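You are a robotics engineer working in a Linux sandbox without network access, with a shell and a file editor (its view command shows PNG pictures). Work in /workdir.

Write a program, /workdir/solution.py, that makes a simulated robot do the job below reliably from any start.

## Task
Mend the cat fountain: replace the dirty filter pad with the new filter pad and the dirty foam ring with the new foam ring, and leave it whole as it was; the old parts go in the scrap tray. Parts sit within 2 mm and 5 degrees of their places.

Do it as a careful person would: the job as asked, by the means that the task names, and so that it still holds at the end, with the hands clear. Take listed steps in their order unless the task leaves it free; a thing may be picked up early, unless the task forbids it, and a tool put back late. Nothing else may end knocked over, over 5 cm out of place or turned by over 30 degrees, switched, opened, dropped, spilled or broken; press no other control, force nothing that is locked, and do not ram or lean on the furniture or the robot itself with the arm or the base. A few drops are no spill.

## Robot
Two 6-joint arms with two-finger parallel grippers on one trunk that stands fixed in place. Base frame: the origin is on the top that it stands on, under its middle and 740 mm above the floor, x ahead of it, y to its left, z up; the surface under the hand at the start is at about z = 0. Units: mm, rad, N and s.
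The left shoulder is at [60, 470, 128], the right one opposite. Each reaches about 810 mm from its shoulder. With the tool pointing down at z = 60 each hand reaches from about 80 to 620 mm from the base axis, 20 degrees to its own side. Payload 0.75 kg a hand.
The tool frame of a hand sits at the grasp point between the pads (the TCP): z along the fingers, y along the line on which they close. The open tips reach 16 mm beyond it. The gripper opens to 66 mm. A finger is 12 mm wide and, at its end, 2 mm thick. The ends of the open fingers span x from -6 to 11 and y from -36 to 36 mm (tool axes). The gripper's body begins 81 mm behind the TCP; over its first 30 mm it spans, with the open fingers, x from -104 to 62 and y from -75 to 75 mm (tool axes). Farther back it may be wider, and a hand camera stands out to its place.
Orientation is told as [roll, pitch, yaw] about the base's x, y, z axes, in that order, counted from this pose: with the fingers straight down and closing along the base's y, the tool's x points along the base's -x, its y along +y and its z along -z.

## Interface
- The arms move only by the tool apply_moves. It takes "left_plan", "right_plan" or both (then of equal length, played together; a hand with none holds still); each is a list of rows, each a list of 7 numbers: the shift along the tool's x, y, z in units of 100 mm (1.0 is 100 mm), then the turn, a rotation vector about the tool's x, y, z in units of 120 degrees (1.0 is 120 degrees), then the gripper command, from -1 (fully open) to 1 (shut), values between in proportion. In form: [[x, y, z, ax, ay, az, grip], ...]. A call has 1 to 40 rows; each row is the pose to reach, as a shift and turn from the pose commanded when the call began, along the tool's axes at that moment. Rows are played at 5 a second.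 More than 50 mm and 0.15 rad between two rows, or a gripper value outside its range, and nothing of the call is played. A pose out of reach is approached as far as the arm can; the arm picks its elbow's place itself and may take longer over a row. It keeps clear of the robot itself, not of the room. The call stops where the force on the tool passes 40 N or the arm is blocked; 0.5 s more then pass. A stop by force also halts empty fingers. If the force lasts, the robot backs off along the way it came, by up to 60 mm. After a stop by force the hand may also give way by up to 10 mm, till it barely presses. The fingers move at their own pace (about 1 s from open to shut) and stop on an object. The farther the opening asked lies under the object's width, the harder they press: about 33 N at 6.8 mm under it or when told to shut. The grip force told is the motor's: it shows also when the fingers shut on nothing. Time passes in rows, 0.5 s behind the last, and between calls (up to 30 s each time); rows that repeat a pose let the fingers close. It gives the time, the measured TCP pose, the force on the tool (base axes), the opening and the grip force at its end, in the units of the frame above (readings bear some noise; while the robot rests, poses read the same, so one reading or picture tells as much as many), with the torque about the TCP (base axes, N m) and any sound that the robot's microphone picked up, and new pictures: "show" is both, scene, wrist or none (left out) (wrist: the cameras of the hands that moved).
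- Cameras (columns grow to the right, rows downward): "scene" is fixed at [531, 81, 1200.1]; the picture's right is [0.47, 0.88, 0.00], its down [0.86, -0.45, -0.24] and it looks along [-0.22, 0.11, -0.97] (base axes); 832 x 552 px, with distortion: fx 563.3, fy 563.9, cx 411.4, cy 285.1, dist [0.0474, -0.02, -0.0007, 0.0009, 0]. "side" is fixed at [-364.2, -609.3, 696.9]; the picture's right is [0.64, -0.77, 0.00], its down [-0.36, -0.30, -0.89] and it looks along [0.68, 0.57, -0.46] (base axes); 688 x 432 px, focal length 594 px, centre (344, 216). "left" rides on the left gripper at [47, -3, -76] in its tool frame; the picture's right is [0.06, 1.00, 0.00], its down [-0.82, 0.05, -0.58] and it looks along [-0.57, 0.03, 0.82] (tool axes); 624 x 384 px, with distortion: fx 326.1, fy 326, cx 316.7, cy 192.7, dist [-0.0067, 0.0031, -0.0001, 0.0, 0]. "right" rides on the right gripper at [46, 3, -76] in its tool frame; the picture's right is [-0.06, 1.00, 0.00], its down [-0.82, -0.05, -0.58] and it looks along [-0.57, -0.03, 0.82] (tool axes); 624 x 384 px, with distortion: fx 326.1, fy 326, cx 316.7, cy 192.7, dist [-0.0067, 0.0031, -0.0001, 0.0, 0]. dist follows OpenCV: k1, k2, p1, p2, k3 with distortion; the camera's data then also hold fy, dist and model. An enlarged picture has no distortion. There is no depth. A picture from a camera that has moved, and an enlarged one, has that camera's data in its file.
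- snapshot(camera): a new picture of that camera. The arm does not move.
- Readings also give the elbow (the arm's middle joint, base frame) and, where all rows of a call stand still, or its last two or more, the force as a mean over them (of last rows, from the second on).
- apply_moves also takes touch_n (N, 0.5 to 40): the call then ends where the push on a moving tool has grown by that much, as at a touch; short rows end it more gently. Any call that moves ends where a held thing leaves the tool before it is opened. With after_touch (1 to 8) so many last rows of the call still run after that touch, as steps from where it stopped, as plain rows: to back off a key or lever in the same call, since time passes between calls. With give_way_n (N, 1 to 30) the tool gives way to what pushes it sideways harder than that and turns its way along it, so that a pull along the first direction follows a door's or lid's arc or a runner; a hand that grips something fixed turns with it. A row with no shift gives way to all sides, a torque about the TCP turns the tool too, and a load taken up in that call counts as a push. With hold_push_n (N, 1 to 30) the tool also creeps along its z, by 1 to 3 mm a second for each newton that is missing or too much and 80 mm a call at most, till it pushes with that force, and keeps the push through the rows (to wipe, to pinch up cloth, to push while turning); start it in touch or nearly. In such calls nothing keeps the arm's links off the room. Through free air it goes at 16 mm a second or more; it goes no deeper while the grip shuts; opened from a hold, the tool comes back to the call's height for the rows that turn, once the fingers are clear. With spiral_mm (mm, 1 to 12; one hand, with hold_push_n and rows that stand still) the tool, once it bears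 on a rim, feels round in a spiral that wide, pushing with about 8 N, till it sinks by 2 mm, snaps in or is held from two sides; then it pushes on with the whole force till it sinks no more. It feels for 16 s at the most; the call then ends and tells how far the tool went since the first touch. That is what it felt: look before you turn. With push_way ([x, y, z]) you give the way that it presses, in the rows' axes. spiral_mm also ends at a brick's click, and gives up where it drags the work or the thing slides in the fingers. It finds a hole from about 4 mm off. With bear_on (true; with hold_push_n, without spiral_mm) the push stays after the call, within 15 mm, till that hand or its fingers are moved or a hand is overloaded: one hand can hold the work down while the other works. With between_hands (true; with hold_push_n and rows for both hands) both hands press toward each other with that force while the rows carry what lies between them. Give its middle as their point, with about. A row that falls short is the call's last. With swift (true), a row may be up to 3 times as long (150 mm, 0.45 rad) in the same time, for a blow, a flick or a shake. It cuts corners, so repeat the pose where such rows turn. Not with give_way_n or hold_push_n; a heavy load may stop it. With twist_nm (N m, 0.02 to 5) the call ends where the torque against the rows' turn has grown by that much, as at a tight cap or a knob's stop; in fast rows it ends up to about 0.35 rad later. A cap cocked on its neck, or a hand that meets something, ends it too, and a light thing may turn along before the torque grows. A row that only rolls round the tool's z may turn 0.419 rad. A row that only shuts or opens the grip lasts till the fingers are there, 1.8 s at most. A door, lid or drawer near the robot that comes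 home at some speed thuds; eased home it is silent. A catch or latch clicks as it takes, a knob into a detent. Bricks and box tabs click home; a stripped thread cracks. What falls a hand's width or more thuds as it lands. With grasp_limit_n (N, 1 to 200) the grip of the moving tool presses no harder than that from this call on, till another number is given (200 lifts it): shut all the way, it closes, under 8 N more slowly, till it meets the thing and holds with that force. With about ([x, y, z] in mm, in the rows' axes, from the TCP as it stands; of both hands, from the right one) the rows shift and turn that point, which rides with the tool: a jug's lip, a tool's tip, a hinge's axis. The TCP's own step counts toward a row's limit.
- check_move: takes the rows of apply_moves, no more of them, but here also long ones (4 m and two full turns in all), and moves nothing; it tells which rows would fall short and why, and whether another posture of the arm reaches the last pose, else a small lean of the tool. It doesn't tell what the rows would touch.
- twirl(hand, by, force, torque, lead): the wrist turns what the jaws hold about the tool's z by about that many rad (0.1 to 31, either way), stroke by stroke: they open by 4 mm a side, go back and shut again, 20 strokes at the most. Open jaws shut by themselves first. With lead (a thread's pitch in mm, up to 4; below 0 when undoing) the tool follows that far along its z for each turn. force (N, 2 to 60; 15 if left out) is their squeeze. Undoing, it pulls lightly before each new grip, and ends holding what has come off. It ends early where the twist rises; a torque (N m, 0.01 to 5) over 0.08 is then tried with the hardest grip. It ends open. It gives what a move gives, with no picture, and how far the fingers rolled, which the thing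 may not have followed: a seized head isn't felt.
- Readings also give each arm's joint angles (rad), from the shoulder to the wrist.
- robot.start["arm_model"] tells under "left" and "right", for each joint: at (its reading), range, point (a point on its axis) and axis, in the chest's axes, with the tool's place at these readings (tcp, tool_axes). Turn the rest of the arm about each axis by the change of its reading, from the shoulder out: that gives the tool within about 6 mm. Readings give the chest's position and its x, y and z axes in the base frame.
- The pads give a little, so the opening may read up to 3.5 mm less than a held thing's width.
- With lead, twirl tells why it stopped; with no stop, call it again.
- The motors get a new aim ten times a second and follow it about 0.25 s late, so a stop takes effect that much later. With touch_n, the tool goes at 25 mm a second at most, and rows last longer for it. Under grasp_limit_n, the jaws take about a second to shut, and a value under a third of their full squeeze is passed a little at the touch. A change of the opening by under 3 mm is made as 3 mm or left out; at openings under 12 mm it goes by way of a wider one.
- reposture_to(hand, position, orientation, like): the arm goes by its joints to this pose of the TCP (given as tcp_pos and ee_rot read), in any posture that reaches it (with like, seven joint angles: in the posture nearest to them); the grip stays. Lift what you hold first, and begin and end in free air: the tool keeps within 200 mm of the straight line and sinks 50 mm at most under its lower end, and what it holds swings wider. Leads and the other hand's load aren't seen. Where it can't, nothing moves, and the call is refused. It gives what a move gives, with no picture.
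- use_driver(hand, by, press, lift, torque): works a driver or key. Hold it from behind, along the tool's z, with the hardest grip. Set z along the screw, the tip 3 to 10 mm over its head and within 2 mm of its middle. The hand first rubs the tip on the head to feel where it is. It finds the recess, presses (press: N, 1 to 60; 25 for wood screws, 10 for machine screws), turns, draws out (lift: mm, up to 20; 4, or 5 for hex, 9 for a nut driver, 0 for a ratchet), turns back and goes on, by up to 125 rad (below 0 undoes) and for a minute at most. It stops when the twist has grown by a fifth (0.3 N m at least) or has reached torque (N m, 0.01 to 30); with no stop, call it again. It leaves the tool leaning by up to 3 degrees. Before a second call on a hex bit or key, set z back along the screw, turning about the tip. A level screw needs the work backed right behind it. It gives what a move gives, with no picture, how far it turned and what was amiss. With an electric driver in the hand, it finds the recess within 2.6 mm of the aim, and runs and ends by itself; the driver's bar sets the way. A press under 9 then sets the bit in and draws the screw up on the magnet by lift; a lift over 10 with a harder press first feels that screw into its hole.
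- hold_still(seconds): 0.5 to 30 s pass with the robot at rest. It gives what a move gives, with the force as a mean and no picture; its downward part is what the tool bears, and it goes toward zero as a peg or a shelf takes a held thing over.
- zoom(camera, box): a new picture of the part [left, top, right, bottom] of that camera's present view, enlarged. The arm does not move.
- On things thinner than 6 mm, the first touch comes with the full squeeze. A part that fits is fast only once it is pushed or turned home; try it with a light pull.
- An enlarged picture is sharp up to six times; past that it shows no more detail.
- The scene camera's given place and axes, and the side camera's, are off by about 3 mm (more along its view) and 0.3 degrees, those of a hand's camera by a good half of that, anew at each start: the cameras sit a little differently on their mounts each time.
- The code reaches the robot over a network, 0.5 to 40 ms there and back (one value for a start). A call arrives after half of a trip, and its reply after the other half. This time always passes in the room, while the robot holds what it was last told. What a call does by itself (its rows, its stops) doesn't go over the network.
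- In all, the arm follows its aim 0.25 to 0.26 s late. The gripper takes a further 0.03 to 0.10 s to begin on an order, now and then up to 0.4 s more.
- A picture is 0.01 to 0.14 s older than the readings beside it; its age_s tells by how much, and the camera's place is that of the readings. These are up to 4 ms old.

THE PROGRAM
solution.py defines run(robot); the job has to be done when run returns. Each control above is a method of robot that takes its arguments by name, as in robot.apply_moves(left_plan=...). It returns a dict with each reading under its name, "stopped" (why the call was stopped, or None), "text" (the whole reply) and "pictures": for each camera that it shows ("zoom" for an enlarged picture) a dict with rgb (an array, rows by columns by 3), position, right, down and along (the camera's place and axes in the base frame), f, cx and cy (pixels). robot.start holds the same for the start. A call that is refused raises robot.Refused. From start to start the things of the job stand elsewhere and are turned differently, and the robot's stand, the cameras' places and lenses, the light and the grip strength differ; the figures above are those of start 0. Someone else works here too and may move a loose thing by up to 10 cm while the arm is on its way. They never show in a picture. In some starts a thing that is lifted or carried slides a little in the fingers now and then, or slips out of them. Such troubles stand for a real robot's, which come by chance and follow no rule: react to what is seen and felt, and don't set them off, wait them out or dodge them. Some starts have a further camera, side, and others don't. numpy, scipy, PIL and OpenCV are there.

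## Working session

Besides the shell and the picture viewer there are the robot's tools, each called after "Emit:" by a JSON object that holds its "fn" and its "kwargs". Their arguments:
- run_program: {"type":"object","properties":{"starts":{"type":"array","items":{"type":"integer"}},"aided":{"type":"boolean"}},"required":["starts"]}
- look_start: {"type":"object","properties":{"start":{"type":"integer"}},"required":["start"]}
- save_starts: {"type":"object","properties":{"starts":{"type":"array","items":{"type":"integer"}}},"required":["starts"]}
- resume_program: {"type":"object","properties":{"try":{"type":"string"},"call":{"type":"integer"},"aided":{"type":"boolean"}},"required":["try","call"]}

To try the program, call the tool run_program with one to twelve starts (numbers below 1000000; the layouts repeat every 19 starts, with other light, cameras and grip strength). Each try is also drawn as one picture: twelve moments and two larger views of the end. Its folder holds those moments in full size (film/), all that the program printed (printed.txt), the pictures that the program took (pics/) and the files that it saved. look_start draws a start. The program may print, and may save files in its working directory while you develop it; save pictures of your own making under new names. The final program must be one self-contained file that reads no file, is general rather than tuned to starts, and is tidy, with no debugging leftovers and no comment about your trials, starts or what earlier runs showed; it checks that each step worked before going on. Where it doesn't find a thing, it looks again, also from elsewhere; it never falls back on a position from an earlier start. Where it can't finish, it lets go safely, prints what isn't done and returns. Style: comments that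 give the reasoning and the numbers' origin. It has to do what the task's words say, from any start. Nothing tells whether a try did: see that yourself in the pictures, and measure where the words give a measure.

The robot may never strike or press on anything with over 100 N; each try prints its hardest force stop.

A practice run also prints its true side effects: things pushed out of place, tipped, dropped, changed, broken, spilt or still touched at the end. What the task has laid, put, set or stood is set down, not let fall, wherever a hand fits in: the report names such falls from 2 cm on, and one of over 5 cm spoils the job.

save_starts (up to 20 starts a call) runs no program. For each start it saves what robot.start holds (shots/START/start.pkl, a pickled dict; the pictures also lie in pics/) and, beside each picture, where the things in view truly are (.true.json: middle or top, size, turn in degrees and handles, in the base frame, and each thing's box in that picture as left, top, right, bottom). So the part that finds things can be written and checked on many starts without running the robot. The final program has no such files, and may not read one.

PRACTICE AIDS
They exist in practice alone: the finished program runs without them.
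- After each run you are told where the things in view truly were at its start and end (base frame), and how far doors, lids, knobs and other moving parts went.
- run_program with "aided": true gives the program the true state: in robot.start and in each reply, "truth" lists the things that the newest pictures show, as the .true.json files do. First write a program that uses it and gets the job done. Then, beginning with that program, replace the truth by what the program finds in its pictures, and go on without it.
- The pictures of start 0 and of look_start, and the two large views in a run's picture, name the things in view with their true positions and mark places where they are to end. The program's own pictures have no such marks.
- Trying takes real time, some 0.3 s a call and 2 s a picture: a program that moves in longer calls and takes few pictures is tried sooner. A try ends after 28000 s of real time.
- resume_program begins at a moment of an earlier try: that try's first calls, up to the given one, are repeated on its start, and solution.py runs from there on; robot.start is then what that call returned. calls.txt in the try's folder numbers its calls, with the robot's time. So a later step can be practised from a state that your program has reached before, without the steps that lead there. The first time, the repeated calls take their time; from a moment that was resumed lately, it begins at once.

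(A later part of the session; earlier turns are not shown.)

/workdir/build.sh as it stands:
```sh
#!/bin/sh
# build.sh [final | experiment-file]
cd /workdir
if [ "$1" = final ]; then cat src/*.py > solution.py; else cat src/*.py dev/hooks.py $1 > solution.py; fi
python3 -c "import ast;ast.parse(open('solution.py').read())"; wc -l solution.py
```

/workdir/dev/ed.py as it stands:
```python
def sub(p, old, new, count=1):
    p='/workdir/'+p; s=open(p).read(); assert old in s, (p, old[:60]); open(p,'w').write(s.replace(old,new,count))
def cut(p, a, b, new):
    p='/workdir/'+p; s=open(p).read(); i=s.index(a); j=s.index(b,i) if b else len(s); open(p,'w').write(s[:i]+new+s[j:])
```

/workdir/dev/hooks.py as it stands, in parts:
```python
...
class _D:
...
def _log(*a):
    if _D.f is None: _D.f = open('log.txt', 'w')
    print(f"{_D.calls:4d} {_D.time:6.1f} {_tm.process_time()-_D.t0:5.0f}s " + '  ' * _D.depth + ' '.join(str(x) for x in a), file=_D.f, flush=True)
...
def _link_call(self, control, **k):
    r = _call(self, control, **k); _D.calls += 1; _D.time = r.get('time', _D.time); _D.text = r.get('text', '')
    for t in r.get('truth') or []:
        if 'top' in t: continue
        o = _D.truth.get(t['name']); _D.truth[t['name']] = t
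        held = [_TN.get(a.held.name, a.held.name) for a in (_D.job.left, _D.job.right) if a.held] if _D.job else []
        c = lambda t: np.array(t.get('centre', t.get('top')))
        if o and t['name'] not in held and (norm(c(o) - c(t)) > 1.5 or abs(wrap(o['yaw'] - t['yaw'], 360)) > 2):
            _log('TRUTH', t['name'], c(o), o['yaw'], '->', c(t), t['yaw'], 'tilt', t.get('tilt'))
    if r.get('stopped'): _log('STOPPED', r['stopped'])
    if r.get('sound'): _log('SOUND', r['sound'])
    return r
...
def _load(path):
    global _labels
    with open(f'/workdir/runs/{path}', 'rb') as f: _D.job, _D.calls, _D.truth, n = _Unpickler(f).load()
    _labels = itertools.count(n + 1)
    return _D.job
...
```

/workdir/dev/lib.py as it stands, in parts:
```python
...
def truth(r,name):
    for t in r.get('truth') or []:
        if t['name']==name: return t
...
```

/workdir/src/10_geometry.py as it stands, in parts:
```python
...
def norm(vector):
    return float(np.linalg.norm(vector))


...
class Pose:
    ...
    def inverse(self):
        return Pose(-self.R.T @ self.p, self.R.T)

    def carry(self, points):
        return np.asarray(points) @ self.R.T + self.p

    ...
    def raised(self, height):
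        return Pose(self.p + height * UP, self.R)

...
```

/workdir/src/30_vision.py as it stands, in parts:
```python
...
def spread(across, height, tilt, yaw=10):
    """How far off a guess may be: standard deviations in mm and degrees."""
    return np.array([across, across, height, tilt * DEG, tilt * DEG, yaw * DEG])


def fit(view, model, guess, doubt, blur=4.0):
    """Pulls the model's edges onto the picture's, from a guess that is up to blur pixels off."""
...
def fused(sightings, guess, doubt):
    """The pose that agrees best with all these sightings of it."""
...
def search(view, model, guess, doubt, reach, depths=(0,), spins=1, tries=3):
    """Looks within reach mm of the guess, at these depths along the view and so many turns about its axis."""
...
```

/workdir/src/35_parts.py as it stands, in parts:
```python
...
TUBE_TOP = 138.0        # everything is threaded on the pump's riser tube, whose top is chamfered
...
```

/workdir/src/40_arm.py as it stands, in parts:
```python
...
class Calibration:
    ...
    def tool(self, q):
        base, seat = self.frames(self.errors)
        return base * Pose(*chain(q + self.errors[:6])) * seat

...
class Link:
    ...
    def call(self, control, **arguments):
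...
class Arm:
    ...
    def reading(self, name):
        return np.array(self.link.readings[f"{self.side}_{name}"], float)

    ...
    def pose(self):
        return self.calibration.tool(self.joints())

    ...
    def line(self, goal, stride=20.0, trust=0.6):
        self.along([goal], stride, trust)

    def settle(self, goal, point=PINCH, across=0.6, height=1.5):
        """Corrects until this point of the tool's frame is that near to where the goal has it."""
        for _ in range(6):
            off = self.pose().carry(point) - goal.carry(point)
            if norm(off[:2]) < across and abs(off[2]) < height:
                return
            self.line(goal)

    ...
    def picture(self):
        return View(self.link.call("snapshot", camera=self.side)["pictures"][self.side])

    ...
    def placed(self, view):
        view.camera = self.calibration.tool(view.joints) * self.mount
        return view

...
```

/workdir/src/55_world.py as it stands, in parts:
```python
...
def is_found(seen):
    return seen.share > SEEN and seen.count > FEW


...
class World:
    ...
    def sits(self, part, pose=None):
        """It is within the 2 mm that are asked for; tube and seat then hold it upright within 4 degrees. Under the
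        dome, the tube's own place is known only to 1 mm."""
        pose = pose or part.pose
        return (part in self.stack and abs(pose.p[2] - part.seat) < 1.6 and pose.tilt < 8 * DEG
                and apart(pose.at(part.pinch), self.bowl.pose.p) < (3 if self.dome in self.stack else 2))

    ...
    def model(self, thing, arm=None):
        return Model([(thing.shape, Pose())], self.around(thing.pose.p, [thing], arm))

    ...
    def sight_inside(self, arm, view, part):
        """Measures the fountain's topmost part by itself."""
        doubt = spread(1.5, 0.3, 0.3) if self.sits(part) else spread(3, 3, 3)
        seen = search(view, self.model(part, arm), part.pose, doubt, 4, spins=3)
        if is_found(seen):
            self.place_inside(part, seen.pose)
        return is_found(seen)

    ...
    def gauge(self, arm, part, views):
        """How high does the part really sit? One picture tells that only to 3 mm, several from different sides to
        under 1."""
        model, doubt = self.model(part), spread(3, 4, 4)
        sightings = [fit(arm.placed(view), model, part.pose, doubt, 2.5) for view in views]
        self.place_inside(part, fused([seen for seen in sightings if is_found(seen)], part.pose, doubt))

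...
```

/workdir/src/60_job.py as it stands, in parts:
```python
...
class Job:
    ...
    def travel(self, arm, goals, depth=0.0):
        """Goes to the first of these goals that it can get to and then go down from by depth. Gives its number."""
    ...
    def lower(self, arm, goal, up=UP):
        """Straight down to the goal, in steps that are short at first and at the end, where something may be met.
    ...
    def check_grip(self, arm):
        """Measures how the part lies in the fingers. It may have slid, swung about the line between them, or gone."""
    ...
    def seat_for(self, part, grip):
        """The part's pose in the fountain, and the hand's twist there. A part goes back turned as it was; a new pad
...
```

```bash
cd /workdir && cat > /tmp/e.py <<'E'
exec(open('/workdir/dev/ed.py').read())
sub('src/55_world.py','''        doubt = spread(1.5, 0.3, 0.3) if self.sits(part) else spread(3, 3, 3)
        seen = search(view, self.model(part, arm), part.pose, doubt, 4, spins=3)
''','''        scope = (spread(1.5, 0.3, 0.3), 4) if self.sits(part) else (spread(4, 4, 3), 14, (0, -6, 6))
        seen = search(view, self.model(part, arm), part.pose, *scope, spins=3)
''')
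sub('src/55_world.py','''        model, doubt = self.model(part), spread(3, 4, 4)
        sightings = [fit(arm.placed(view), model, part.pose, doubt, 2.5) for view in views]
''','''        model, doubt, views = self.model(part), spread(3, 4, 4), [arm.placed(view) for view in views]
        if not self.sits(part):
            sightings = [search(view, model, part.pose, 2 * doubt, 14) for view in views]
            part.pose = fused([seen for seen in sightings if is_found(seen)], part.pose, 2 * doubt)
        sightings = [fit(view, model, part.pose, doubt, 2.5) for view in views]
''')
E
python3 /tmp/e.py; ./build.sh
```

```text
1985 solution.py
```

Emit:
{"fn": "run_program", "kwargs": {"starts": [19,20,21,22,23,24,25,26,27,28,29,37], "aided": true}}

```text
start 19: the program ran to its end; ended at 973 s after 742 calls; force stops 0; side effects: none; picture: runs/028_start19/film.png
truly, at the start (base frame, mm): cat fountain bowl middle [204.0, 158.0, 69.0], turned -117.0 degrees; foam ring middle [455.0, 346.0, 13.0], turned -88.0 degrees; filter pad middle [358.0, 530.0, 11.0], turned -107.0 degrees; steel dome middle [204.0, 158.0, 98.0], turned -117.0 degrees; flower spout middle [204.0, 158.0, 139.0], turned -117.0 degrees; scrap tray top [440.0, -120.0, 4.0], turned -90.0 degrees; leaflet middle [604.0, 230.0, 133.0], turned -90.0 degrees
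truly, at the end (base frame, mm): cat fountain bowl middle [204.0, 158.0, 69.0], turned -117.0 degrees; foam ring middle [203.0, 159.0, 30.0], turned -127.0 degrees; filter pad middle [204.0, 158.0, 78.0], turned -177.0 degrees; steel dome middle [204.0, 158.0, 98.0], turned -118.0 degrees; flower spout middle [204.0, 158.0, 139.0], turned -117.0 degrees; dirty filter pad middle [443.0, -163.0, 15.0], turned -169.0 degrees; dirty foam ring middle [439.0, -49.0, 17.0], turned -105.0 degrees; scrap tray top [440.0, -120.0, 4.0], turned -90.0 degrees
The fountain is mended.
calls 742 time 972 cpu 43

start 20: the program ran to its end; ended at 987 s after 732 calls; force stops 0; side effects: none; picture: runs/028_start20/film.png
truly, at the start (base frame, mm): cat fountain bowl middle [246.0, 139.0, 69.0], turned -74.0 degrees; foam ring middle [229.0, 302.0, 13.0], turned -84.0 degrees; filter pad middle [264.0, 505.0, 11.0], turned 73.0 degrees; steel dome middle [246.0, 139.0, 98.0], turned -74.0 degrees; flower spout middle [246.0, 139.0, 139.0], turned -74.0 degrees; scrap tray top [440.0, -120.0, 4.0], turned -90.0 degrees; leaflet middle [576.0, 281.0, 133.0], turned -96.0 degrees
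truly, at the end (base frame, mm): cat fountain bowl middle [246.0, 139.0, 69.0], turned -74.0 degrees; foam ring middle [246.0, 140.0, 30.0], turned -102.0 degrees; filter pad middle [246.0, 138.0, 78.0], turned -14.0 degrees; steel dome middle [246.0, 139.0, 98.0], turned -75.0 degrees; flower spout middle [246.0, 138.0, 139.0], turned -74.0 degrees; dirty filter pad middle [444.0, -163.0, 15.0], turned -128.0 degrees; dirty foam ring middle [442.0, -55.0, 17.0], turned -67.0 degrees; scrap tray top [440.0, -120.0, 4.0], turned -90.0 degrees
The fountain is mended.
calls 732 time 986 cpu 43

start 21: the program ran to its end; ended at 990 s after 741 calls; force stops 0; side effects: none; picture: runs/028_start21/film.png
truly, at the start (base frame, mm): cat fountain bowl middle [187.0, 117.0, 69.0], turned -122.0 degrees; foam ring middle [359.0, 326.0, 13.0], turned -87.0 degrees; filter pad middle [286.0, 514.0, 11.0], turned -10.0 degrees; steel dome middle [187.0, 117.0, 98.0], turned -122.0 degrees; flower spout middle [187.0, 117.0, 139.0], turned -122.0 degrees; scrap tray top [440.0, -120.0, 4.0], turned -90.0 degrees; leaflet middle [589.0, 256.0, 133.0], turned -92.0 degrees
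truly, at the end (base frame, mm): cat fountain bowl middle [187.0, 117.0, 69.0], turned -122.0 degrees; foam ring middle [186.0, 117.0, 30.0], turned -133.0 degrees; filter pad middle [186.0, 116.0, 78.0], turned -62.0 degrees; steel dome middle [186.0, 117.0, 98.0], turned -137.0 degrees; flower spout middle [186.0, 117.0, 139.0], turned -122.0 degrees; dirty filter pad middle [439.0, -161.0, 15.0], turned -168.0 degrees; dirty foam ring middle [438.0, -49.0, 17.0], turned -104.0 degrees; scrap tray top [440.0, -120.0, 4.0], turned -90.0 degrees
The fountain is mended.
calls 741 time 990 cpu 43

start 22: the program ran to its end; ended at 989 s after 760 calls; force stops 0; side effects: none; picture: runs/028_start22/film.png
truly, at the start (base frame, mm): cat fountain bowl middle [329.0, 155.0, 69.0], turned -123.0 degrees; foam ring middle [228.0, 360.0, 13.0], turned -32.0 degrees; filter pad middle [340.0, 510.0, 11.0], turned 77.0 degrees; steel dome middle [329.0, 155.0, 98.0], turned -123.0 degrees; flower spout middle [329.0, 155.0, 139.0], turned -123.0 degrees; scrap tray top [440.0, -120.0, 4.0], turned -90.0 degrees
truly, at the end (base frame, mm): cat fountain bowl middle [329.0, 155.0, 69.0], turned -123.0 degrees; foam ring middle [329.0, 155.0, 30.0], turned 22.0 degrees; filter pad middle [329.0, 155.0, 78.0], turned -3.0 degrees; steel dome middle [329.0, 155.0, 98.0], turned -122.0 degrees; flower spout middle [329.0, 155.0, 139.0], turned -123.0 degrees; dirty filter pad middle [440.0, -160.0, 15.0], turned -178.0 degrees; dirty foam ring middle [441.0, -52.0, 17.0], turned -128.0 degrees; scrap tray top [440.0, -120.0, 4.0], turned -90.0 degrees
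The fountain is mended.
calls 760 time 988 cpu 40

start 23: the program ran to its end; ended at 1015 s after 760 calls; force stops 0; side effects: none; picture: runs/028_start23/film.png
truly, at the start (base frame, mm): cat fountain bowl middle [168.0, 213.0, 69.0], turned -168.0 degrees; foam ring middle [321.0, 214.0, 13.0], turned 96.0 degrees; filter pad middle [283.0, 446.0, 11.0], turned -91.0 degrees; steel dome middle [168.0, 213.0, 98.0], turned -168.0 degrees; flower spout middle [168.0, 213.0, 139.0], turned -168.0 degrees; scrap tray top [390.0, -120.0, 4.0], turned -90.0 degrees; leaflet middle [554.0, 230.0, 133.0], turned -90.0 degrees
truly, at the end (base frame, mm): cat fountain bowl middle [168.0, 213.0, 69.0], turned -168.0 degrees; foam ring middle [168.0, 212.0, 30.0], turned 161.0 degrees; filter pad middle [169.0, 213.0, 78.0], turned -169.0 degrees; steel dome middle [169.0, 214.0, 98.0], turned -169.0 degrees; flower spout middle [169.0, 213.0, 139.0], turned -168.0 degrees; dirty filter pad middle [390.0, -160.0, 15.0], turned 148.0 degrees; dirty foam ring middle [386.0, -51.0, 17.0], turned -159.0 degrees; scrap tray top [390.0, -120.0, 4.0], turned -90.0 degrees
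The fountain is mended.
calls 760 time 1015 cpu 40

start 24: the program ran to its end; ended at 1067 s after 808 calls; force stops 0; side effects: none; picture: runs/028_start24/film.png
truly, at the start (base frame, mm): cat fountain bowl middle [249.0, 202.0, 69.0], turned -130.0 degrees; foam ring middle [427.0, 264.0, 13.0], turned -77.0 degrees; filter pad middle [362.0, 538.0, 11.0], turned -56.0 degrees; steel dome middle [249.0, 202.0, 98.0], turned -130.0 degrees; flower spout middle [249.0, 202.0, 139.0], turned -130.0 degrees; scrap tray top [440.0, -120.0, 4.0], turned -90.0 degrees; leaflet middle [597.0, 242.0, 133.0], turned -92.0 degrees
truly, at the end (base frame, mm): cat fountain bowl middle [249.0, 202.0, 69.0], turned -130.0 degrees; foam ring middle [250.0, 201.0, 30.0], turned -69.0 degrees; filter pad middle [250.0, 202.0, 78.0], turned -120.0 degrees; steel dome middle [249.0, 201.0, 98.0], turned -121.0 degrees; flower spout middle [250.0, 201.0, 139.0], turned -131.0 degrees; dirty filter pad middle [436.0, -154.0, 15.0], turned 167.0 degrees; dirty foam ring middle [441.0, -62.0, 17.0], turned -130.0 degrees; scrap tray top [440.0, -120.0, 4.0], turned -90.0 degrees
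The fountain is mended.
calls 808 time 1067 cpu 44

start 25: the program ran to its end; ended at 996 s after 776 calls; force stops 0; side effects: none; picture: runs/028_start25/film.png
truly, at the start (base frame, mm): cat fountain bowl middle [228.0, 254.0, 69.0], turned -104.0 degrees; foam ring middle [393.0, 370.0, 13.0], turned 172.0 degrees; filter pad middle [403.0, 569.0, 11.0], turned 24.0 degrees; steel dome middle [228.0, 254.0, 98.0], turned -104.0 degrees; flower spout middle [228.0, 254.0, 139.0], turned -104.0 degrees; scrap tray top [440.0, -120.0, 4.0], turned -90.0 degrees; leaflet middle [604.0, 230.0, 133.0], turned -90.0 degrees
truly, at the end (base frame, mm): cat fountain bowl middle [228.0, 254.0, 69.0], turned -104.0 degrees; foam ring middle [229.0, 254.0, 30.0], turned 156.0 degrees; filter pad middle [229.0, 254.0, 78.0], turned -49.0 degrees; steel dome middle [229.0, 254.0, 98.0], turned -105.0 degrees; flower spout middle [229.0, 254.0, 139.0], turned -104.0 degrees; dirty filter pad middle [441.0, -160.0, 15.0], turned -169.0 degrees; dirty foam ring middle [440.0, -50.0, 17.0], turned -106.0 degrees; scrap tray top [440.0, -120.0, 4.0], turned -90.0 degrees
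The fountain is mended.
calls 776 time 995 cpu 41

start 26: the program ran to its end; ended at 1035 s after 779 calls; force stops 0; side effects: none; picture: runs/028_start26/film.png
truly, at the start (base frame, mm): cat fountain bowl middle [319.0, 123.0, 69.0], turned -95.0 degrees; foam ring middle [400.0, 486.0, 13.0], turned 118.0 degrees; filter pad middle [224.0, 337.0, 11.0], turned -122.0 degrees; steel dome middle [319.0, 123.0, 98.0], turned -95.0 degrees; flower spout middle [319.0, 123.0, 139.0], turned -95.0 degrees; scrap tray top [440.0, -120.0, 4.0], turned -90.0 degrees; leaflet middle [582.0, 256.0, 133.0], turned -95.0 degrees
truly, at the end (base frame, mm): cat fountain bowl middle [319.0, 123.0, 69.0], turned -95.0 degrees; foam ring middle [318.0, 123.0, 30.0], turned 61.0 degrees; filter pad middle [320.0, 123.0, 78.0], turned -155.0 degrees; steel dome middle [319.0, 123.0, 98.0], turned -91.0 degrees; flower spout middle [319.0, 123.0, 139.0], turned -94.0 degrees; dirty filter pad middle [440.0, -160.0, 15.0], turned -157.0 degrees; dirty foam ring middle [439.0, -53.0, 17.0], turned -96.0 degrees; scrap tray top [440.0, -120.0, 4.0], turned -90.0 degrees
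The fountain is mended.
calls 779 time 1035 cpu 47

start 27: the program ran to its end; ended at 995 s after 734 calls; force stops 0; side effects: none; picture: runs/028_start27/film.png
truly, at the start (base frame, mm): cat fountain bowl middle [197.0, 166.0, 69.0], turned -74.0 degrees; foam ring middle [367.0, 202.0, 13.0], turned -47.0 degrees; filter pad middle [362.0, 439.0, 11.0], turned -50.0 degrees; steel dome middle [197.0, 166.0, 98.0], turned -74.0 degrees; flower spout middle [197.0, 166.0, 139.0], turned -74.0 degrees; scrap tray top [440.0, -120.0, 4.0], turned -90.0 degrees; leaflet middle [581.0, 261.0, 133.0], turned -89.0 degrees
truly, at the end (base frame, mm): cat fountain bowl middle [197.0, 166.0, 69.0], turned -74.0 degrees; foam ring middle [196.0, 166.0, 30.0], turned -13.0 degrees; filter pad middle [197.0, 166.0, 78.0], turned -134.0 degrees; steel dome middle [197.0, 167.0, 98.0], turned -75.0 degrees; flower spout middle [197.0, 167.0, 139.0], turned -75.0 degrees; dirty filter pad middle [444.0, -161.0, 15.0], turned -121.0 degrees; dirty foam ring middle [441.0, -50.0, 17.0], turned -61.0 degrees; scrap tray top [441.0, -120.0, 4.0], turned -90.0 degrees
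The fountain is mended.
calls 734 time 995 cpu 41

start 28: the program ran to its end; ended at 1109 s after 842 calls; force stops 0; side effects: none; picture: runs/028_start28/film.png
truly, at the start (base frame, mm): cat fountain bowl middle [363.0, 114.0, 69.0], turned -86.0 degrees; foam ring middle [202.0, 250.0, 13.0], turned -95.0 degrees; filter pad middle [241.0, 419.0, 11.0], turned 15.0 degrees; steel dome middle [363.0, 114.0, 98.0], turned -86.0 degrees; flower spout middle [363.0, 114.0, 139.0], turned -86.0 degrees; scrap tray top [440.0, -120.0, 4.0], turned -90.0 degrees; scrap tray middle [440.0, -120.0, 15.0], turned -90.0 degrees; leaflet middle [586.0, 248.0, 133.0], turned -87.0 degrees
truly, at the end (base frame, mm): cat fountain bowl middle [363.0, 114.0, 69.0], turned -86.0 degrees; foam ring middle [363.0, 114.0, 30.0], turned -90.0 degrees; filter pad middle [364.0, 113.0, 78.0], turned -26.0 degrees; steel dome middle [363.0, 113.0, 98.0], turned -85.0 degrees; flower spout middle [363.0, 114.0, 139.0], turned -86.0 degrees; dirty filter pad middle [439.0, -161.0, 15.0], turned -151.0 degrees; dirty foam ring middle [461.0, -53.0, 17.0], turned -89.0 degrees; scrap tray top [440.0, -120.0, 4.0], turned -90.0 degrees
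The fountain is mended.
calls 842 time 1108 cpu 45

start 29: the program ran to its end; ended at 1080 s after 805 calls; force stops 0; side effects: none; picture: runs/028_start29/film.png
truly, at the start (base frame, mm): cat fountain bowl middle [183.0, 144.0, 69.0], turned -117.0 degrees; foam ring middle [345.0, 196.0, 13.0], turned 13.0 degrees; filter pad middle [379.0, 436.0, 11.0], turned 136.0 degrees; steel dome middle [183.0, 144.0, 98.0], turned -117.0 degrees; flower spout middle [183.0, 144.0, 139.0], turned -117.0 degrees; scrap tray top [440.0, -120.0, 4.0], turned -90.0 degrees; leaflet middle [604.0, 230.0, 133.0], turned -90.0 degrees
truly, at the end (base frame, mm): cat fountain bowl middle [183.0, 144.0, 69.0], turned -117.0 degrees; foam ring middle [183.0, 143.0, 30.0], turned 54.0 degrees; filter pad middle [185.0, 143.0, 78.0], turned 68.0 degrees; steel dome middle [184.0, 143.0, 98.0], turned -129.0 degrees; flower spout middle [183.0, 143.0, 139.0], turned -117.0 degrees; dirty filter pad middle [440.0, -160.0, 15.0], turned -164.0 degrees; dirty foam ring middle [441.0, -50.0, 17.0], turned -100.0 degrees; scrap tray top [440.0, -120.0, 4.0], turned -90.0 degrees
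The fountain is mended.
calls 805 time 1080 cpu 45

start 37: the program ran to its end; ended at 1016 s after 763 calls; force stops 0; side effects: none; picture: runs/028_start37/film.png
truly, at the start (base frame, mm): cat fountain bowl middle [212.0, 194.0, 69.0], turned -102.0 degrees; foam ring middle [362.0, 80.0, 13.0], turned -180.0 degrees; filter pad middle [294.0, 459.0, 11.0], turned 114.0 degrees; steel dome middle [212.0, 194.0, 98.0], turned -102.0 degrees; flower spout middle [212.0, 194.0, 139.0], turned -102.0 degrees; scrap tray top [440.0, -120.0, 4.0], turned -90.0 degrees; leaflet middle [597.0, 246.0, 133.0], turned -89.0 degrees
truly, at the end (base frame, mm): cat fountain bowl middle [212.0, 194.0, 69.0], turned -102.0 degrees; foam ring middle [212.0, 194.0, 30.0], turned 165.0 degrees; filter pad middle [214.0, 194.0, 78.0], turned 83.0 degrees; steel dome middle [212.0, 194.0, 98.0], turned -102.0 degrees; flower spout middle [212.0, 194.0, 139.0], turned -102.0 degrees; dirty filter pad middle [440.0, -160.0, 15.0], turned -157.0 degrees; dirty foam ring middle [438.0, -55.0, 17.0], turned -97.0 degrees; scrap tray top [440.0, -120.0, 4.0], turned -90.0 degrees
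The fountain is mended.
calls 763 time 1016 cpu 44
```

```bash
cd /workdir; dev/ev 028 6 130; cat dev/centre.py; python3 dev/centre.py 028
```

```text
== 028_start19 calls 742 time 972 cpu 43
== 028_start20 calls 732 time 986 cpu 43
== 028_start21 calls 741 time 990 cpu 43
== 028_start22 calls 760 time 988 cpu 40
== 028_start23 calls 760 time 1015 cpu 40
== 028_start24 calls 808 time 1067 cpu 44
166 TRUTH dirty filter pad [249. 202. 78.] -130.0 -> [251. 203. 78.] -130.0 tilt 0
442 !! thread Setback the new foam ring jams above its seat
784 TRUTH filter pad [250. 202. 78.] -131.0 -> [250. 200. 78.] -125.0 tilt 0
785 TRUTH filter pad [250. 200. 78.] -125.0 -> [250. 202. 78.] -120.0 tilt 0
== 028_start25 calls 776 time 995 cpu 41
702 TRUTH filter pad [229. 254. 78.] -46.0 -> [229. 254. 78.] -49.0 tilt 0
== 028_start26 calls 779 time 1035 cpu 47
438 TRUTH foam ring [400. 486. 13.] 118.0 -> [399. 488. 13.] 117.0 tilt 0
== 028_start27 calls 734 time 995 cpu 41
387 TRUTH dirty filter pad [440. -161. 15.] -121.0 -> [444. -161. 15.] -121.0 tilt 0
== 028_start28 calls 842 time 1108 cpu 45
659 !! install Setback the new filter pad does not sit in its place
== 028_start29 calls 805 time 1080 cpu 45
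125 TRUTH foam ring [345. 196. 13.] 13.0 -> [341. 195. 13.] 8.0 tilt 0
125 STOPPED stopped in row 12 (left hand): the held thing left the tool
125 !! along Setback the left arm was stopped: stopped in row 12 (left hand): the held thing left the tool
130 !! check_grip Setback the steel dome has slipped out
140 add False [<[331.57 248.15 13.37] tilt10.1 yaw71.0> share0.99 n223] label23 cost8 n13 placeNone
140 add False [<[331.57 248.15 13.37] tilt10.1 yaw71.0> share0.99 n223] label24 cost8 n13 placeNone
== 028_start37 calls 763 time 1016 cpu 44
395 TRUTH foam ring [362. 80. 13.] -180.0 -> [420. 76. 13.] -180.0 tilt 0
689 TRUTH filter pad [212. 194. 78.] 77.0 -> [214. 194. 78.] 83.0 tilt 0
import re,sys,glob,numpy as np
np.set_printoptions(precision=1,suppress=True,floatmode='fixed',sign=' ')
for d in sorted(glob.glob(f'/workdir/runs/{sys.argv[1]}*')):
    out=[];place=None
    for l in open(d+'/log.txt'):
        m=re.search(r'add True.*place\[([^\]]+)\]',l)
        if m: place=np.array(m.group(1).split(),float)
        m=re.search(r'GAUGE.*\] <\[([^\]]+)\] tilt([0-9.]+)',l)
        if m:
            p=np.array(m.group(1).split(),float); out.append(f'{p[2]:.0f}:{p[:2]-place}')
    print(d.split('/')[-1],*out)
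028_start19 17:[-1.1  0.5] 12:[ 0.0  0.3] 64:[-0.2 -0.2] 68:[ 0.0 -0.2] 74:[ 0.0  0.0] 122:[ 0.1 -0.1]
028_start20 16:[-0.9  0.5] 11:[-0.2 -0.1] 64:[-0.1  0.5] 67:[ 0.0 -0.7] 74:[-0.0  0.0] 121:[ 0.1 -0.6]
028_start21 16:[-1.0  0.6] 11:[ 0.1  0.0] 64:[ 0.1  0.1] 68:[-0.2 -0.1] 74:[ 0.0 -0.0] 122:[-0.3 -0.1]
028_start22 17:[-0.0 -0.8] 12:[-0.1  0.0] 64:[ 0.1 -0.1] 67:[-0.0 -0.7] 74:[-0.0 -0.0] 122:[ 0.1 -0.2]
028_start23 16:[-0.8 -0.6] 11:[ 0.1  0.6] 64:[ 0.3  0.2] 67:[ 0.7 -0.2] 74:[ 0.1 -0.1] 122:[ 0.0 -0.1]
028_start24 16:[-0.4 -0.8] 11:[ 1.1  0.4] 64:[ 0.0 -0.3] 68:[ 0.3  0.6] 74:[-0.0 -0.1] 122:[ 0.6 -0.1]
028_start25 17:[-0.4 -0.0] 12:[-0.5  0.6] 64:[-0.4  0.2] 67:[ 0.4  0.7] 74:[-0.0  0.0] 122:[-0.2  0.1]
028_start26 16:[-0.9  0.5] 12:[-0.7  0.3] 64:[ 0.5  0.8] 68:[ 0.6  0.3] 74:[ 0.0  0.0] 122:[-0.6 -0.3]
028_start27 17:[-1.1  0.2] 11:[-0.6 -0.4] 64:[ 0.3  0.2] 67:[ 0.9 -0.0] 74:[ 0.0 -0.0] 122:[ 0.3 -0.1]
028_start28 16:[-0.9  0.1] 12:[-0.9  0.5] 64:[ 0.1 -0.1] 68:[-2.0 -0.8] 68:[-1.9 -0.7] 67:[ 0.4 -0.3] 74:[-0.0  0.0] 122:[-0.3  0.3]
028_start29 16:[-0.9 -0.3] 11:[-0.1 -0.0] 64:[-0.1 -0.5] 68:[ 0.5 -0.5] 74:[ 0.0 -0.1] 122:[-0.3 -0.5]
028_start37 16:[-0.6  0.3] 11:[ 0.1 -0.2] 64:[ 0.1 -0.1] 67:[-0.0  0.2] 74:[ 0.0 -0.0] 122:[-0.3  0.1]
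```

```bash
cd /workdir && dev/lg 028_start37 672 694 'SYNC|search|rest' | sed -E 's/<H\[[^ ]+ [^ ]+ ([^]]+)\][^>]*>/z\1/' | cut -c1-150;  dev/lg 028_start24 772 790 'SYNC|search|rest' | sed -E 's/<H\[[^ ]+ [^ ]+ ([^]]+)\][^>]*>/z\1/' | cut -c1-150; dev/lg 028_start25 696 704 'SYNC|search|rest' | sed -E 's/<H\[[^ ]+ [^ ]+ ([^]]+)\][^>]*>/z\1/' | cut -c1-150
```

```text
672 along z163.52 off[-0.36 0.95 0.1] [0.13 0.04 0.03] F[0.7 -1. 4.] w27.7
673 along z162.67 off[0.26 -0.16 -0.75] [-0.22 -0.04 -0.08] F[-0.6 -0.4 1.] w27.7
673 = 0.00
673 lower left z132.67
674 along z157.92 off[-0.05 0.33 1.1] [-0.23 0.08 -0.07] F[1.1 -0.7 3.] w27.7
675 along z153.92 off[0.25 0.32 0.5] [-0.23 0.08 -0.06] F[0.1 -0.5 3.5] w27.7
676 along z149.92 off[-0.05 -0.18 0.39] [0.2 -0.19 -0.06] F[-0.2 0.4 2.7] w27.7
677 along z143.92 off[0.65 -0.49 0.4] [-0.01 -0.06 -0.05] F[-0.9 -1.4 2.1] w27.7
678 along z134.92 off[-0.46 0.86 -0.39] [-0.03 0.19 -0.32] F[0.1 -1.6 2.9] w27.7
679 along z132.67 off[-0.56 1.16 -0.64] [-0.22 -0.06 -0.26] F[0.8 -1. 2.8] w27.7
679 = 0.00
680 along z132.67 off[-0.56 1.06 -1.14] [-0.07 0.03 -0.2] F[-2.7 7.6 -3.8] w27.7
681 along z132.67 off[-0.86 0.67 -1.04] [0.1 -0.13 0.26] F[-2.3 8.2 -5.] w27.7
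682 along z132.67 off[-0.36 0.07 -0.14] [0.27 0.24 -0.21] F[-4.3 7.1 -5.] w27.7
683 along z132.67 off[0.75 -0.23 -0.23] [-0.07 0.03 0.08] F[5.4 -9.2 -0.9] w27.7
684 along z132.67 off[0.24 0.87 -0.55] [0.25 -0.04 0.08] F[6.2 -9.3 -3.7] w27.7
685 along z132.67 off[0.04 0.17 0.06] [0.09 -0.01 -0.32] F[0.4 -1. -6.2] w27.7
685 lower left z119.67
686 along z128.73 off[-0.15 -0.54 0.31] [-0.1 0.08 0.09] F[0.1 -0.3 1.7] w27.7
687 along z124.73 off[-0.65 0.14 -0.19] [-0.03 0.19 0.1] F[1. -0.6 2.7] w27.7
688 along z120.73 off[0.06 -0.66 1.02] [-0.17 0.1 0.1] F[-0.2 -2.3 8.2] w27.7
689 TRUTH filter pad [212. 194. 78.] 77.0 -> [214. 194. 78.] 83.0 tilt 0
689 along z119.67 off[0.06 -0.66 1.98] [-0.17 0.1 0.1] F[0.4 -1. 11.6] w27.7
689 = 0.00
689 check_grip left
690 = grip pinch[-0.32 0.02 -1.48] axis[0.2 -0.21 -57.3] true[212. 193. 98.] foot74.0 tilt0 yaw-102.0
691 along z121.65 off[1.42 -0.29 -0.1] [-0.07 -0.11 0.29] F[1.5 -6.2 -2.3] w27.7
692 along z121.65 off[0.2 1.1 -0.11] [0.1 0.06 0.11] F[2.9 -5.3 -4.] w27.7
693 along z121.65 off[-0.18 -0.6 0.1] [-0.36 -0.08 -0.17] F[0.5 -1.2 -5.4] w27.7
694 along z121.65 off[-0.08 -0.8 0.8] [-0.2 -0.12 -0.11] F[-1.4 3.3 -2.5] w27.7
772 = grip pinch[0.68 0.05 0.85] axis[-0.24 0.03 -57.3] true[248. 200. 165.] foot148.0 tilt0 yaw-137.0
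772 lower left z174.86
773 along z176.3 off[-0.22 -0.43 -1.23] [0.05 0.14 -0.38] F[1.7 -2.5 4.3] w52.7
774 along z174.86 off[0.8 0.58 -0.83] [0.16 0.09 0.09] F[4. -6.6 1.2] w52.7
774 = 0.00
775 along z174.86 off[0.69 0.68 -0.83] [0.16 0.09 0.09] F[5.5 -7.3 1.] w52.7
776 along z174.86 off[0.28 0.47 -0.82] [0.16 0.09 0.09] F[3.5 -4.7 -0.4] w52.7
777 along z174.86 off[-0.33 0.36 -1.02] [0.17 0.1 0.09] F[2. -2.4 -1.9] w52.7
777 lower left z151.86
778 along z169.84 off[0.14 0.54 -0.07] [-0.04 0.07 0.03] F[0.2 -2. 4.] w52.7
779 along z165.84 off[0.14 0.13 1.18] [0.19 0.11 -0.18] F[0.7 -0.6 6.] w52.7
780 along z161.84 off[0.05 0.42 1.25] [0.27 -0. -0.19] F[1.3 1. 5.5] w52.7
781 along z155.84 off[0.37 0.67 -0.32] [0.08 0.11 0.01] F[0.6 -1.9 4.5] w52.7
782 along z151.86 off[0.38 0.67 2.15] [0.03 0.01 0.04] F[3.1 -0.6 15.8] w52.7
782 = 0.00
782 check_grip left
783 = grip pinch[0.69 0.05 0.87] axis[-0.24 0.14 -57.3] true[249. 201. 139.] foot122.0 tilt0 yaw-131.0
784 TRUTH filter pad [250. 202. 78.] -131.0 -> [250. 200. 78.] -125.0 tilt 0
784 along z154.01 off[0.43 0.47 0.08] [0.04 -0.15 0.06] F[-5.3 11.5 -1.6] w52.7
785 TRUTH filter pad [250. 200. 78.] -125.0 -> [250. 202. 78.] -120.0 tilt 0
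785 along z154.01 off[0.53 0.47 0.08] [0.04 -0.14 0.18] F[-1.2 5.2 0.7] w52.7
786 along z154.01 off[0.53 0.46 0.07] [0.09 -0.07 -0.12] F[-2. 6. -1.3] w52.7
787 along z154.01 off[0.53 0.36 -0.03] [0.09 -0.06 -0.12] F[-2.4 6.3 3.7] w52.7
788 along z154.01 off[0.53 0.36 -0.03] [0.09 -0.06 -0.12] F[-2.7 8.1 4.9] w52.7
789 along z154.01 off[0.63 0.37 -0.02] [0.03 -0.16 -0.11] F[0.7 5.5 5.1] w52.7
789 let_go left <[257.69 204.23 122.] tilt0.0 yaw20.1> 45
790 set_fingers (74.0,) -> 65.7 gf0.1
696 along z120.37 off[0.69 0.18 1.76] [-0.25 0.04 0.19] F[0.1 -0.5 10.8] w27.4
697 along z120.08 off[0.69 0.18 1.96] [-0.25 0.04 0.19] F[-0.7 -1.1 10.5] w27.4
697 = 0.00
697 check_grip left
698 = grip pinch[-0.31 0.14 -1.16] axis[0.09 -0.02 -57.3] true[229. 254. 98.] foot74.0 tilt0 yaw-105.0
699 along z122.04 off[0.7 0.15 0.] [0. 0. 0.] F[0.5 -1.5 5.4] w27.4
700 along z122.04 off[0.7 0.15 0.] [0. 0. 0.] F[-0.3 -1.3 3.8] w27.4
701 along z122.04 off[0.7 0.15 0.] [0. 0. 0.] F[3.2 -2.8 5.7] w27.4
702 TRUTH filter pad [229. 254. 78.] -46.0 -> [229. 254. 78.] -49.0 tilt 0
702 along z122.04 off[0.7 0.15 0.] [0. 0. 0.] F[4.6 -1.8 6.4] w27.4
703 along z122.04 off[0.7 0.15 0.] [0. 0. 0.] F[4. -2.3 5.9] w27.4
704 along z122.04 off[0.7 0.15 0.] [-0. -0. 0.11] F[4.7 -2.6 6.8] w27.4
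704 let_go left <[231.15 253.15 74.] tilt0.0 yaw45.5> 51.00
```

```bash
cd /workdir && dev/lg 028_start28 630 662 'SYNC|search|rest|locate|inspect' | sed -E 's/<H\[[^ ]+ [^ ]+ ([^]]+)\][^>]*>/z\1/' | cut -c1-170; ls runs/028_start28 runs/028_start28/pics | head -30
```

```text
630 along z168.13 off[0.37 0.52 -4.21] [0.52 0.16 0.14] F[6.9 -7.5 1.3] w40.1
631 along z168.13 off[0.08 0.5 -2.41] [0.58 0.28 0.16] F[-2.6 2.2 -4.5] w40.1
632 along z168.13 off[0.05 -0.39 -3.19] [0.19 0.29 -0.39] F[10.3 -12.1 2.2] w40.1
633 along z168.13 off[0.65 0.39 -1.86] [0.23 0.1 0.02] F[1.2 -1.2 -4.2] w40.1
634 along z168.13 off[0.15 -0.02 -0.69] [0.01 -0. 0.13] F[7.2 -7.8 -0.3] w40.1
634 lower left z128.13
635 along z163.44 off[-0.35 -0.07 0.68] [-0.13 -0.1 0.08] F[7.4 -8. 0.3] w40.1
636 along z159.44 off[-0.75 0.17 1.39] [-0.09 -0.07 0.05] F[0.4 -1.8 3.8] w40.1
637 along z155.44 off[0.12 -0.9 0.68] [-0.23 -0.17 0.12] F[1.3 -0.7 3.3] w40.1
638 along z149.44 off[-0.38 -0.12 -0.2] [-0.09 -0.06 0.07] F[1. -1.9 3.8] w40.1
639 along z140.44 off[-0.11 -0.04 0.71] [-0.14 -0.08 -0.12] F[0.5 -1.2 3.9] w40.1
640 along z130.13 off[0.45 0.44 1.24] [-0.16 -0.08 0.08] F[1.2 -2. 3.9] w40.1
641 along z128.13 off[0.14 0.06 1.34] [-0.16 -0.07 -0.05] F[1.8 -0.1 3.8] w40.1
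641 = 0.00
641 lower left z90.63
642 along z125.47 off[-0.06 0.1 -0.48] [-0.02 0.03 0.04] F[1.3 -2.1 3.7] w40.1
643 along z121.47 off[0.61 -0.6 1.41] [-0.21 -0.1 0.01] F[1.2 -0.9 3.8] w40.1
644 along z117.47 off[-0.09 -0.14 0.23] [-0.03 0.04 -0.02] F[1.1 -1.2 2.8] w40.1
645 along z111.47 off[0.27 -0.2 0.43] [-0.18 -0.06 0.04] F[1.5 -2.3 3.2] w40.1
646 along z102.47 off[-0.16 -0.03 0.26] [-0.15 -0.01 -0.04] F[1.8 -0.9 3.6] w40.1
647 along z92.63 off[-0.2 -0.07 0.73] [-0.14 -0.12 -0.11] F[1. -1. 4.1] w40.1
648 along z90.63 off[-0.01 -0.28 2.32] [-0.23 -0.19 -0.12] F[1.4 -3.1 11.6] w40.1
648 = 0.00
648 check_grip left
649 = grip pinch[0.51 0.03 -0.75] axis[-0.29 0.17 -57.29] true[363. 113. 78.] foot67.0 tilt0 yaw-26.0
649 let_go left <[357.34 114.85 67.5] tilt0.0 yaw-26.0> 81.00
650 set_fingers (64.0,) -> 64.1 gf0.0
651 along z171.1 off[0.27 1.21 -1.78] [0.41 0.17 0.07] F[-0.7 0.3 -6.1] w64.2
654 along z202.92 off[-0.35 -0.26 2.39] [-0.14 -0.24 -0.22] F[4.1 -3.6 -1.6] w64.2
655 sight left new filter pad 20 v104
655 add True [<[357.18 115.04 0.06] tilt0.1 yaw34.4> share0.94 n265] label56 cost114 n46 place[357.27 115.09]
655 = True <[355.04 113.97 67.64] tilt0.4 yaw-25.7> true[361. 112. 78.] foot67.0 tilt0 yaw-26.0
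658 along z203.06 off[0.02 0.15 -1.74] [0.04 0.18 0.1] F[-7.9 6.6 -4.] w64.2
659 sight left new filter pad 20 v105
659 add True [<[357.01 114.35 -0.92] tilt0.1 yaw32.7> share0.85 n237] label56 cost120 n47 place[357.18 114.88]
659 = True <[355.35 114.4 67.5] tilt0.0 yaw-25.7> true[361. 112. 78.] foot67.0 tilt0 yaw-26.0
659 gauge left new filter pad (v104,v105)
659 GAUGE ['[<[354.85 113.92 68.25] tilt0.2 yaw-25.7> share0.91 n485]', '[<[355.39 114.37 67.86] tilt0.2 yaw-25.7> share0.92 n481]'] <[355.22 114.1 67.5] tilt0.5 yaw-25.7
659 = <[355.22 114.1 67.5] tilt0.5 yaw-25.7> true[361. 112. 78.] foot67.0 tilt0 yaw-26.0
659 !! install Setback the new filter pad does not sit in its place
661 recover
661 rise left
661 rise right
661 install new filter pad
runs/028_start28:
calls.txt
ck
film
film.png
joints.pkl
log.txt
pics
printed.txt
rec1_left.png
rec1_scene.png
searches.pkl
solution.py
v

runs/028_start28/pics:
000_left.json
000_left.png
000_right.json
000_right.png
000_scene.json
000_scene.png
000_side.json
000_side.png
001_left.json
001_left.png
006_right.json
006_right.png
011_scene.json
011_scene.png
```

```bash
cd /workdir && ls runs/028_start37/ck | sort -n | tail -12 | tr '\n' ' '; grep -E ' (thread|install) ' runs/028_start37/log.txt | cut -c1-80; cat > /tmp/e.py <<'E'
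exec(open('/workdir/dev/ed.py').read())
sub('dev/hooks.py','''        if o and t['name'] not in held and (norm''','''        if o and t['name'] not in held and (norm(c(o) - c(t)) > 0 or o['yaw'] != t['yaw']): _log('fine', t['name'], c(t), t['yaw'])
        if o and t['name'] not in held and (norm''')
E
python3 /tmp/e.py
```

```text
487.pkl 526.pkl 548.pkl 585.pkl 606.pkl 642.pkl 661.pkl 706.pkl 726.pkl 754.pkl 760.pkl 763.pkl  388  530.9    29s     install new foam ring
 420  570.4    31s       thread new foam ring
 466  630.3    32s     install pump cage
 487  655.2    32s       thread pump cage
 526  709.2    34s     install filter holder
 548  737.9    35s       thread filter holder
 585  788.0    36s     install new filter pad
 606  815.7    37s       thread new filter pad
 642  863.8    40s     install steel dome
 661  888.6    41s       thread steel dome
 706  942.6    42s     install flower spout
 726  969.3    42s       thread flower spout
```

```bash
cd /workdir && cat > dev/e7.py <<'E'
def experiment(robot):
    job=_load('028_start37/ck/661.pkl'); w=job.world; arm=job.left; part=w.dome
    pad=lambda: (_D.truth['filter pad']['centre'][:2],_D.truth['filter pad']['yaw'])
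    hover = TUBE_TOP + 12 - part.seat
    job.travel(arm, [job.seat_for(part, arm.grip)[0].raised(hover) * arm.grip.inverse()], hover)
    job.check_grip(arm)
    seat = job.seat_for(part, arm.grip)[0]; tool = seat * arm.grip.inverse()
    for gate in part.gates:
        job.lower(arm, tool.raised(gate + 5 - part.seat)); arm.settle(tool.raised(gate + 5 - part.seat), arm.grip.p)
    print(pad())
    for depth in (1.5,0,-1,-2,-3,1.5,0,-1,-2,-3,0,-2,0,-2):
        job.lower(arm, tool.raised(depth)); arm.picture(); a=pad(); f=arm.reading('force')[2]; z=arm.pose().carry(arm.grip.p)[2]
        job.link.call('hold_still',seconds=5); b=pad()
        arm.line(tool.raised(11),stride=6); arm.settle(tool.raised(11), arm.grip.p)
        print(depth,round(z,1),f,*a,*b,*pad())
E
./build.sh dev/e7.py
```

```text
2001 solution.py
```

Emit:
{"fn": "resume_program", "kwargs": {"try": "028_start37", "call": 661, "aided": true}}

```text
start 37: the program ran to its end; ended at 1093 s after 131 calls; force stops 0; side effects: cf dome is still touched; picture: runs/029_start37/film.png
truly, at the start (base frame, mm): cat fountain bowl middle [212.0, 194.0, 69.0], turned -102.0 degrees; foam ring middle [362.0, 80.0, 13.0], turned -180.0 degrees; filter pad middle [294.0, 459.0, 11.0], turned 114.0 degrees; steel dome middle [212.0, 194.0, 98.0], turned -102.0 degrees; flower spout middle [212.0, 194.0, 139.0], turned -102.0 degrees; scrap tray top [440.0, -120.0, 4.0], turned -90.0 degrees; leaflet middle [597.0, 246.0, 133.0], turned -89.0 degrees
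truly, at the end (base frame, mm): cat fountain bowl middle [212.0, 194.0, 69.0], turned -102.0 degrees; foam ring middle [212.0, 194.0, 30.0], turned 165.0 degrees; filter pad middle [213.0, 194.0, 78.0], turned 84.0 degrees; steel dome middle [212.0, 194.0, 110.0], turned -101.0 degrees; flower spout middle [63.0, 162.0, 17.0], turned 151.0 degrees; dirty filter pad middle [440.0, -160.0, 15.0], turned -157.0 degrees; dirty foam ring middle [438.0, -55.0, 17.0], turned -97.0 degrees; scrap tray top [440.0, -120.0, 4.0], turned -90.0 degrees; leaflet middle [597.0, 246.0, 133.0], turned -89.0 degrees; scrap tray middle [440.0, -120.0, 15.0], turned -90.0 degrees
([212.0, 194.0], 77.0)
1.5 75.8 2.6 [212.0, 194.0] 77.0 [212.0, 194.0] 77.0 [212.0, 194.0] 77.0
0 74.1 10.4 [212.0, 194.0] 77.0 [212.0, 194.0] 77.0 [212.0, 194.0] 77.0
-1 74.3 2.4 [212.0, 194.0] 77.0 [212.0, 194.0] 77.0 [212.0, 194.0] 77.0
-2 74.1 11.1 [213.0, 194.0] 84.0 [213.0, 194.0] 84.0 [213.0, 194.0] 84.0
-3 73.7 8.4 [213.0, 194.0] 84.0 [213.0, 194.0] 84.0 [213.0, 194.0] 84.0
1.5 75.5 3.3 [213.0, 194.0] 84.0 [213.0, 194.0] 84.0 [213.0, 194.0] 84.0
0 75.3 1.9 [213.0, 194.0] 84.0 [213.0, 194.0] 84.0 [213.0, 194.0] 84.0
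-1 73.5 8.6 [213.0, 194.0] 84.0 [213.0, 194.0] 84.0 [213.0, 194.0] 84.0
-2 73.5 8.8 [213.0, 194.0] 84.0 [213.0, 194.0] 84.0 [213.0, 194.0] 84.0
-3 73.3 12.3 [213.0, 194.0] 84.0 [213.0, 194.0] 84.0 [213.0, 194.0] 84.0
0 73.7 3.2 [213.0, 194.0] 84.0 [213.0, 194.0] 84.0 [213.0, 194.0] 84.0
-2 72.8 9.3 [213.0, 194.0] 84.0 [213.0, 194.0] 84.0 [213.0, 194.0] 84.0
0 74.1 3.0 [213.0, 194.0] 84.0 [213.0, 194.0] 84.0 [213.0, 194.0] 84.0
-2 73.0 0.3 [213.0, 194.0] 84.0 [213.0, 194.0] 84.0 [213.0, 194.0] 84.0
calls 792 time 1093 cpu 1
```

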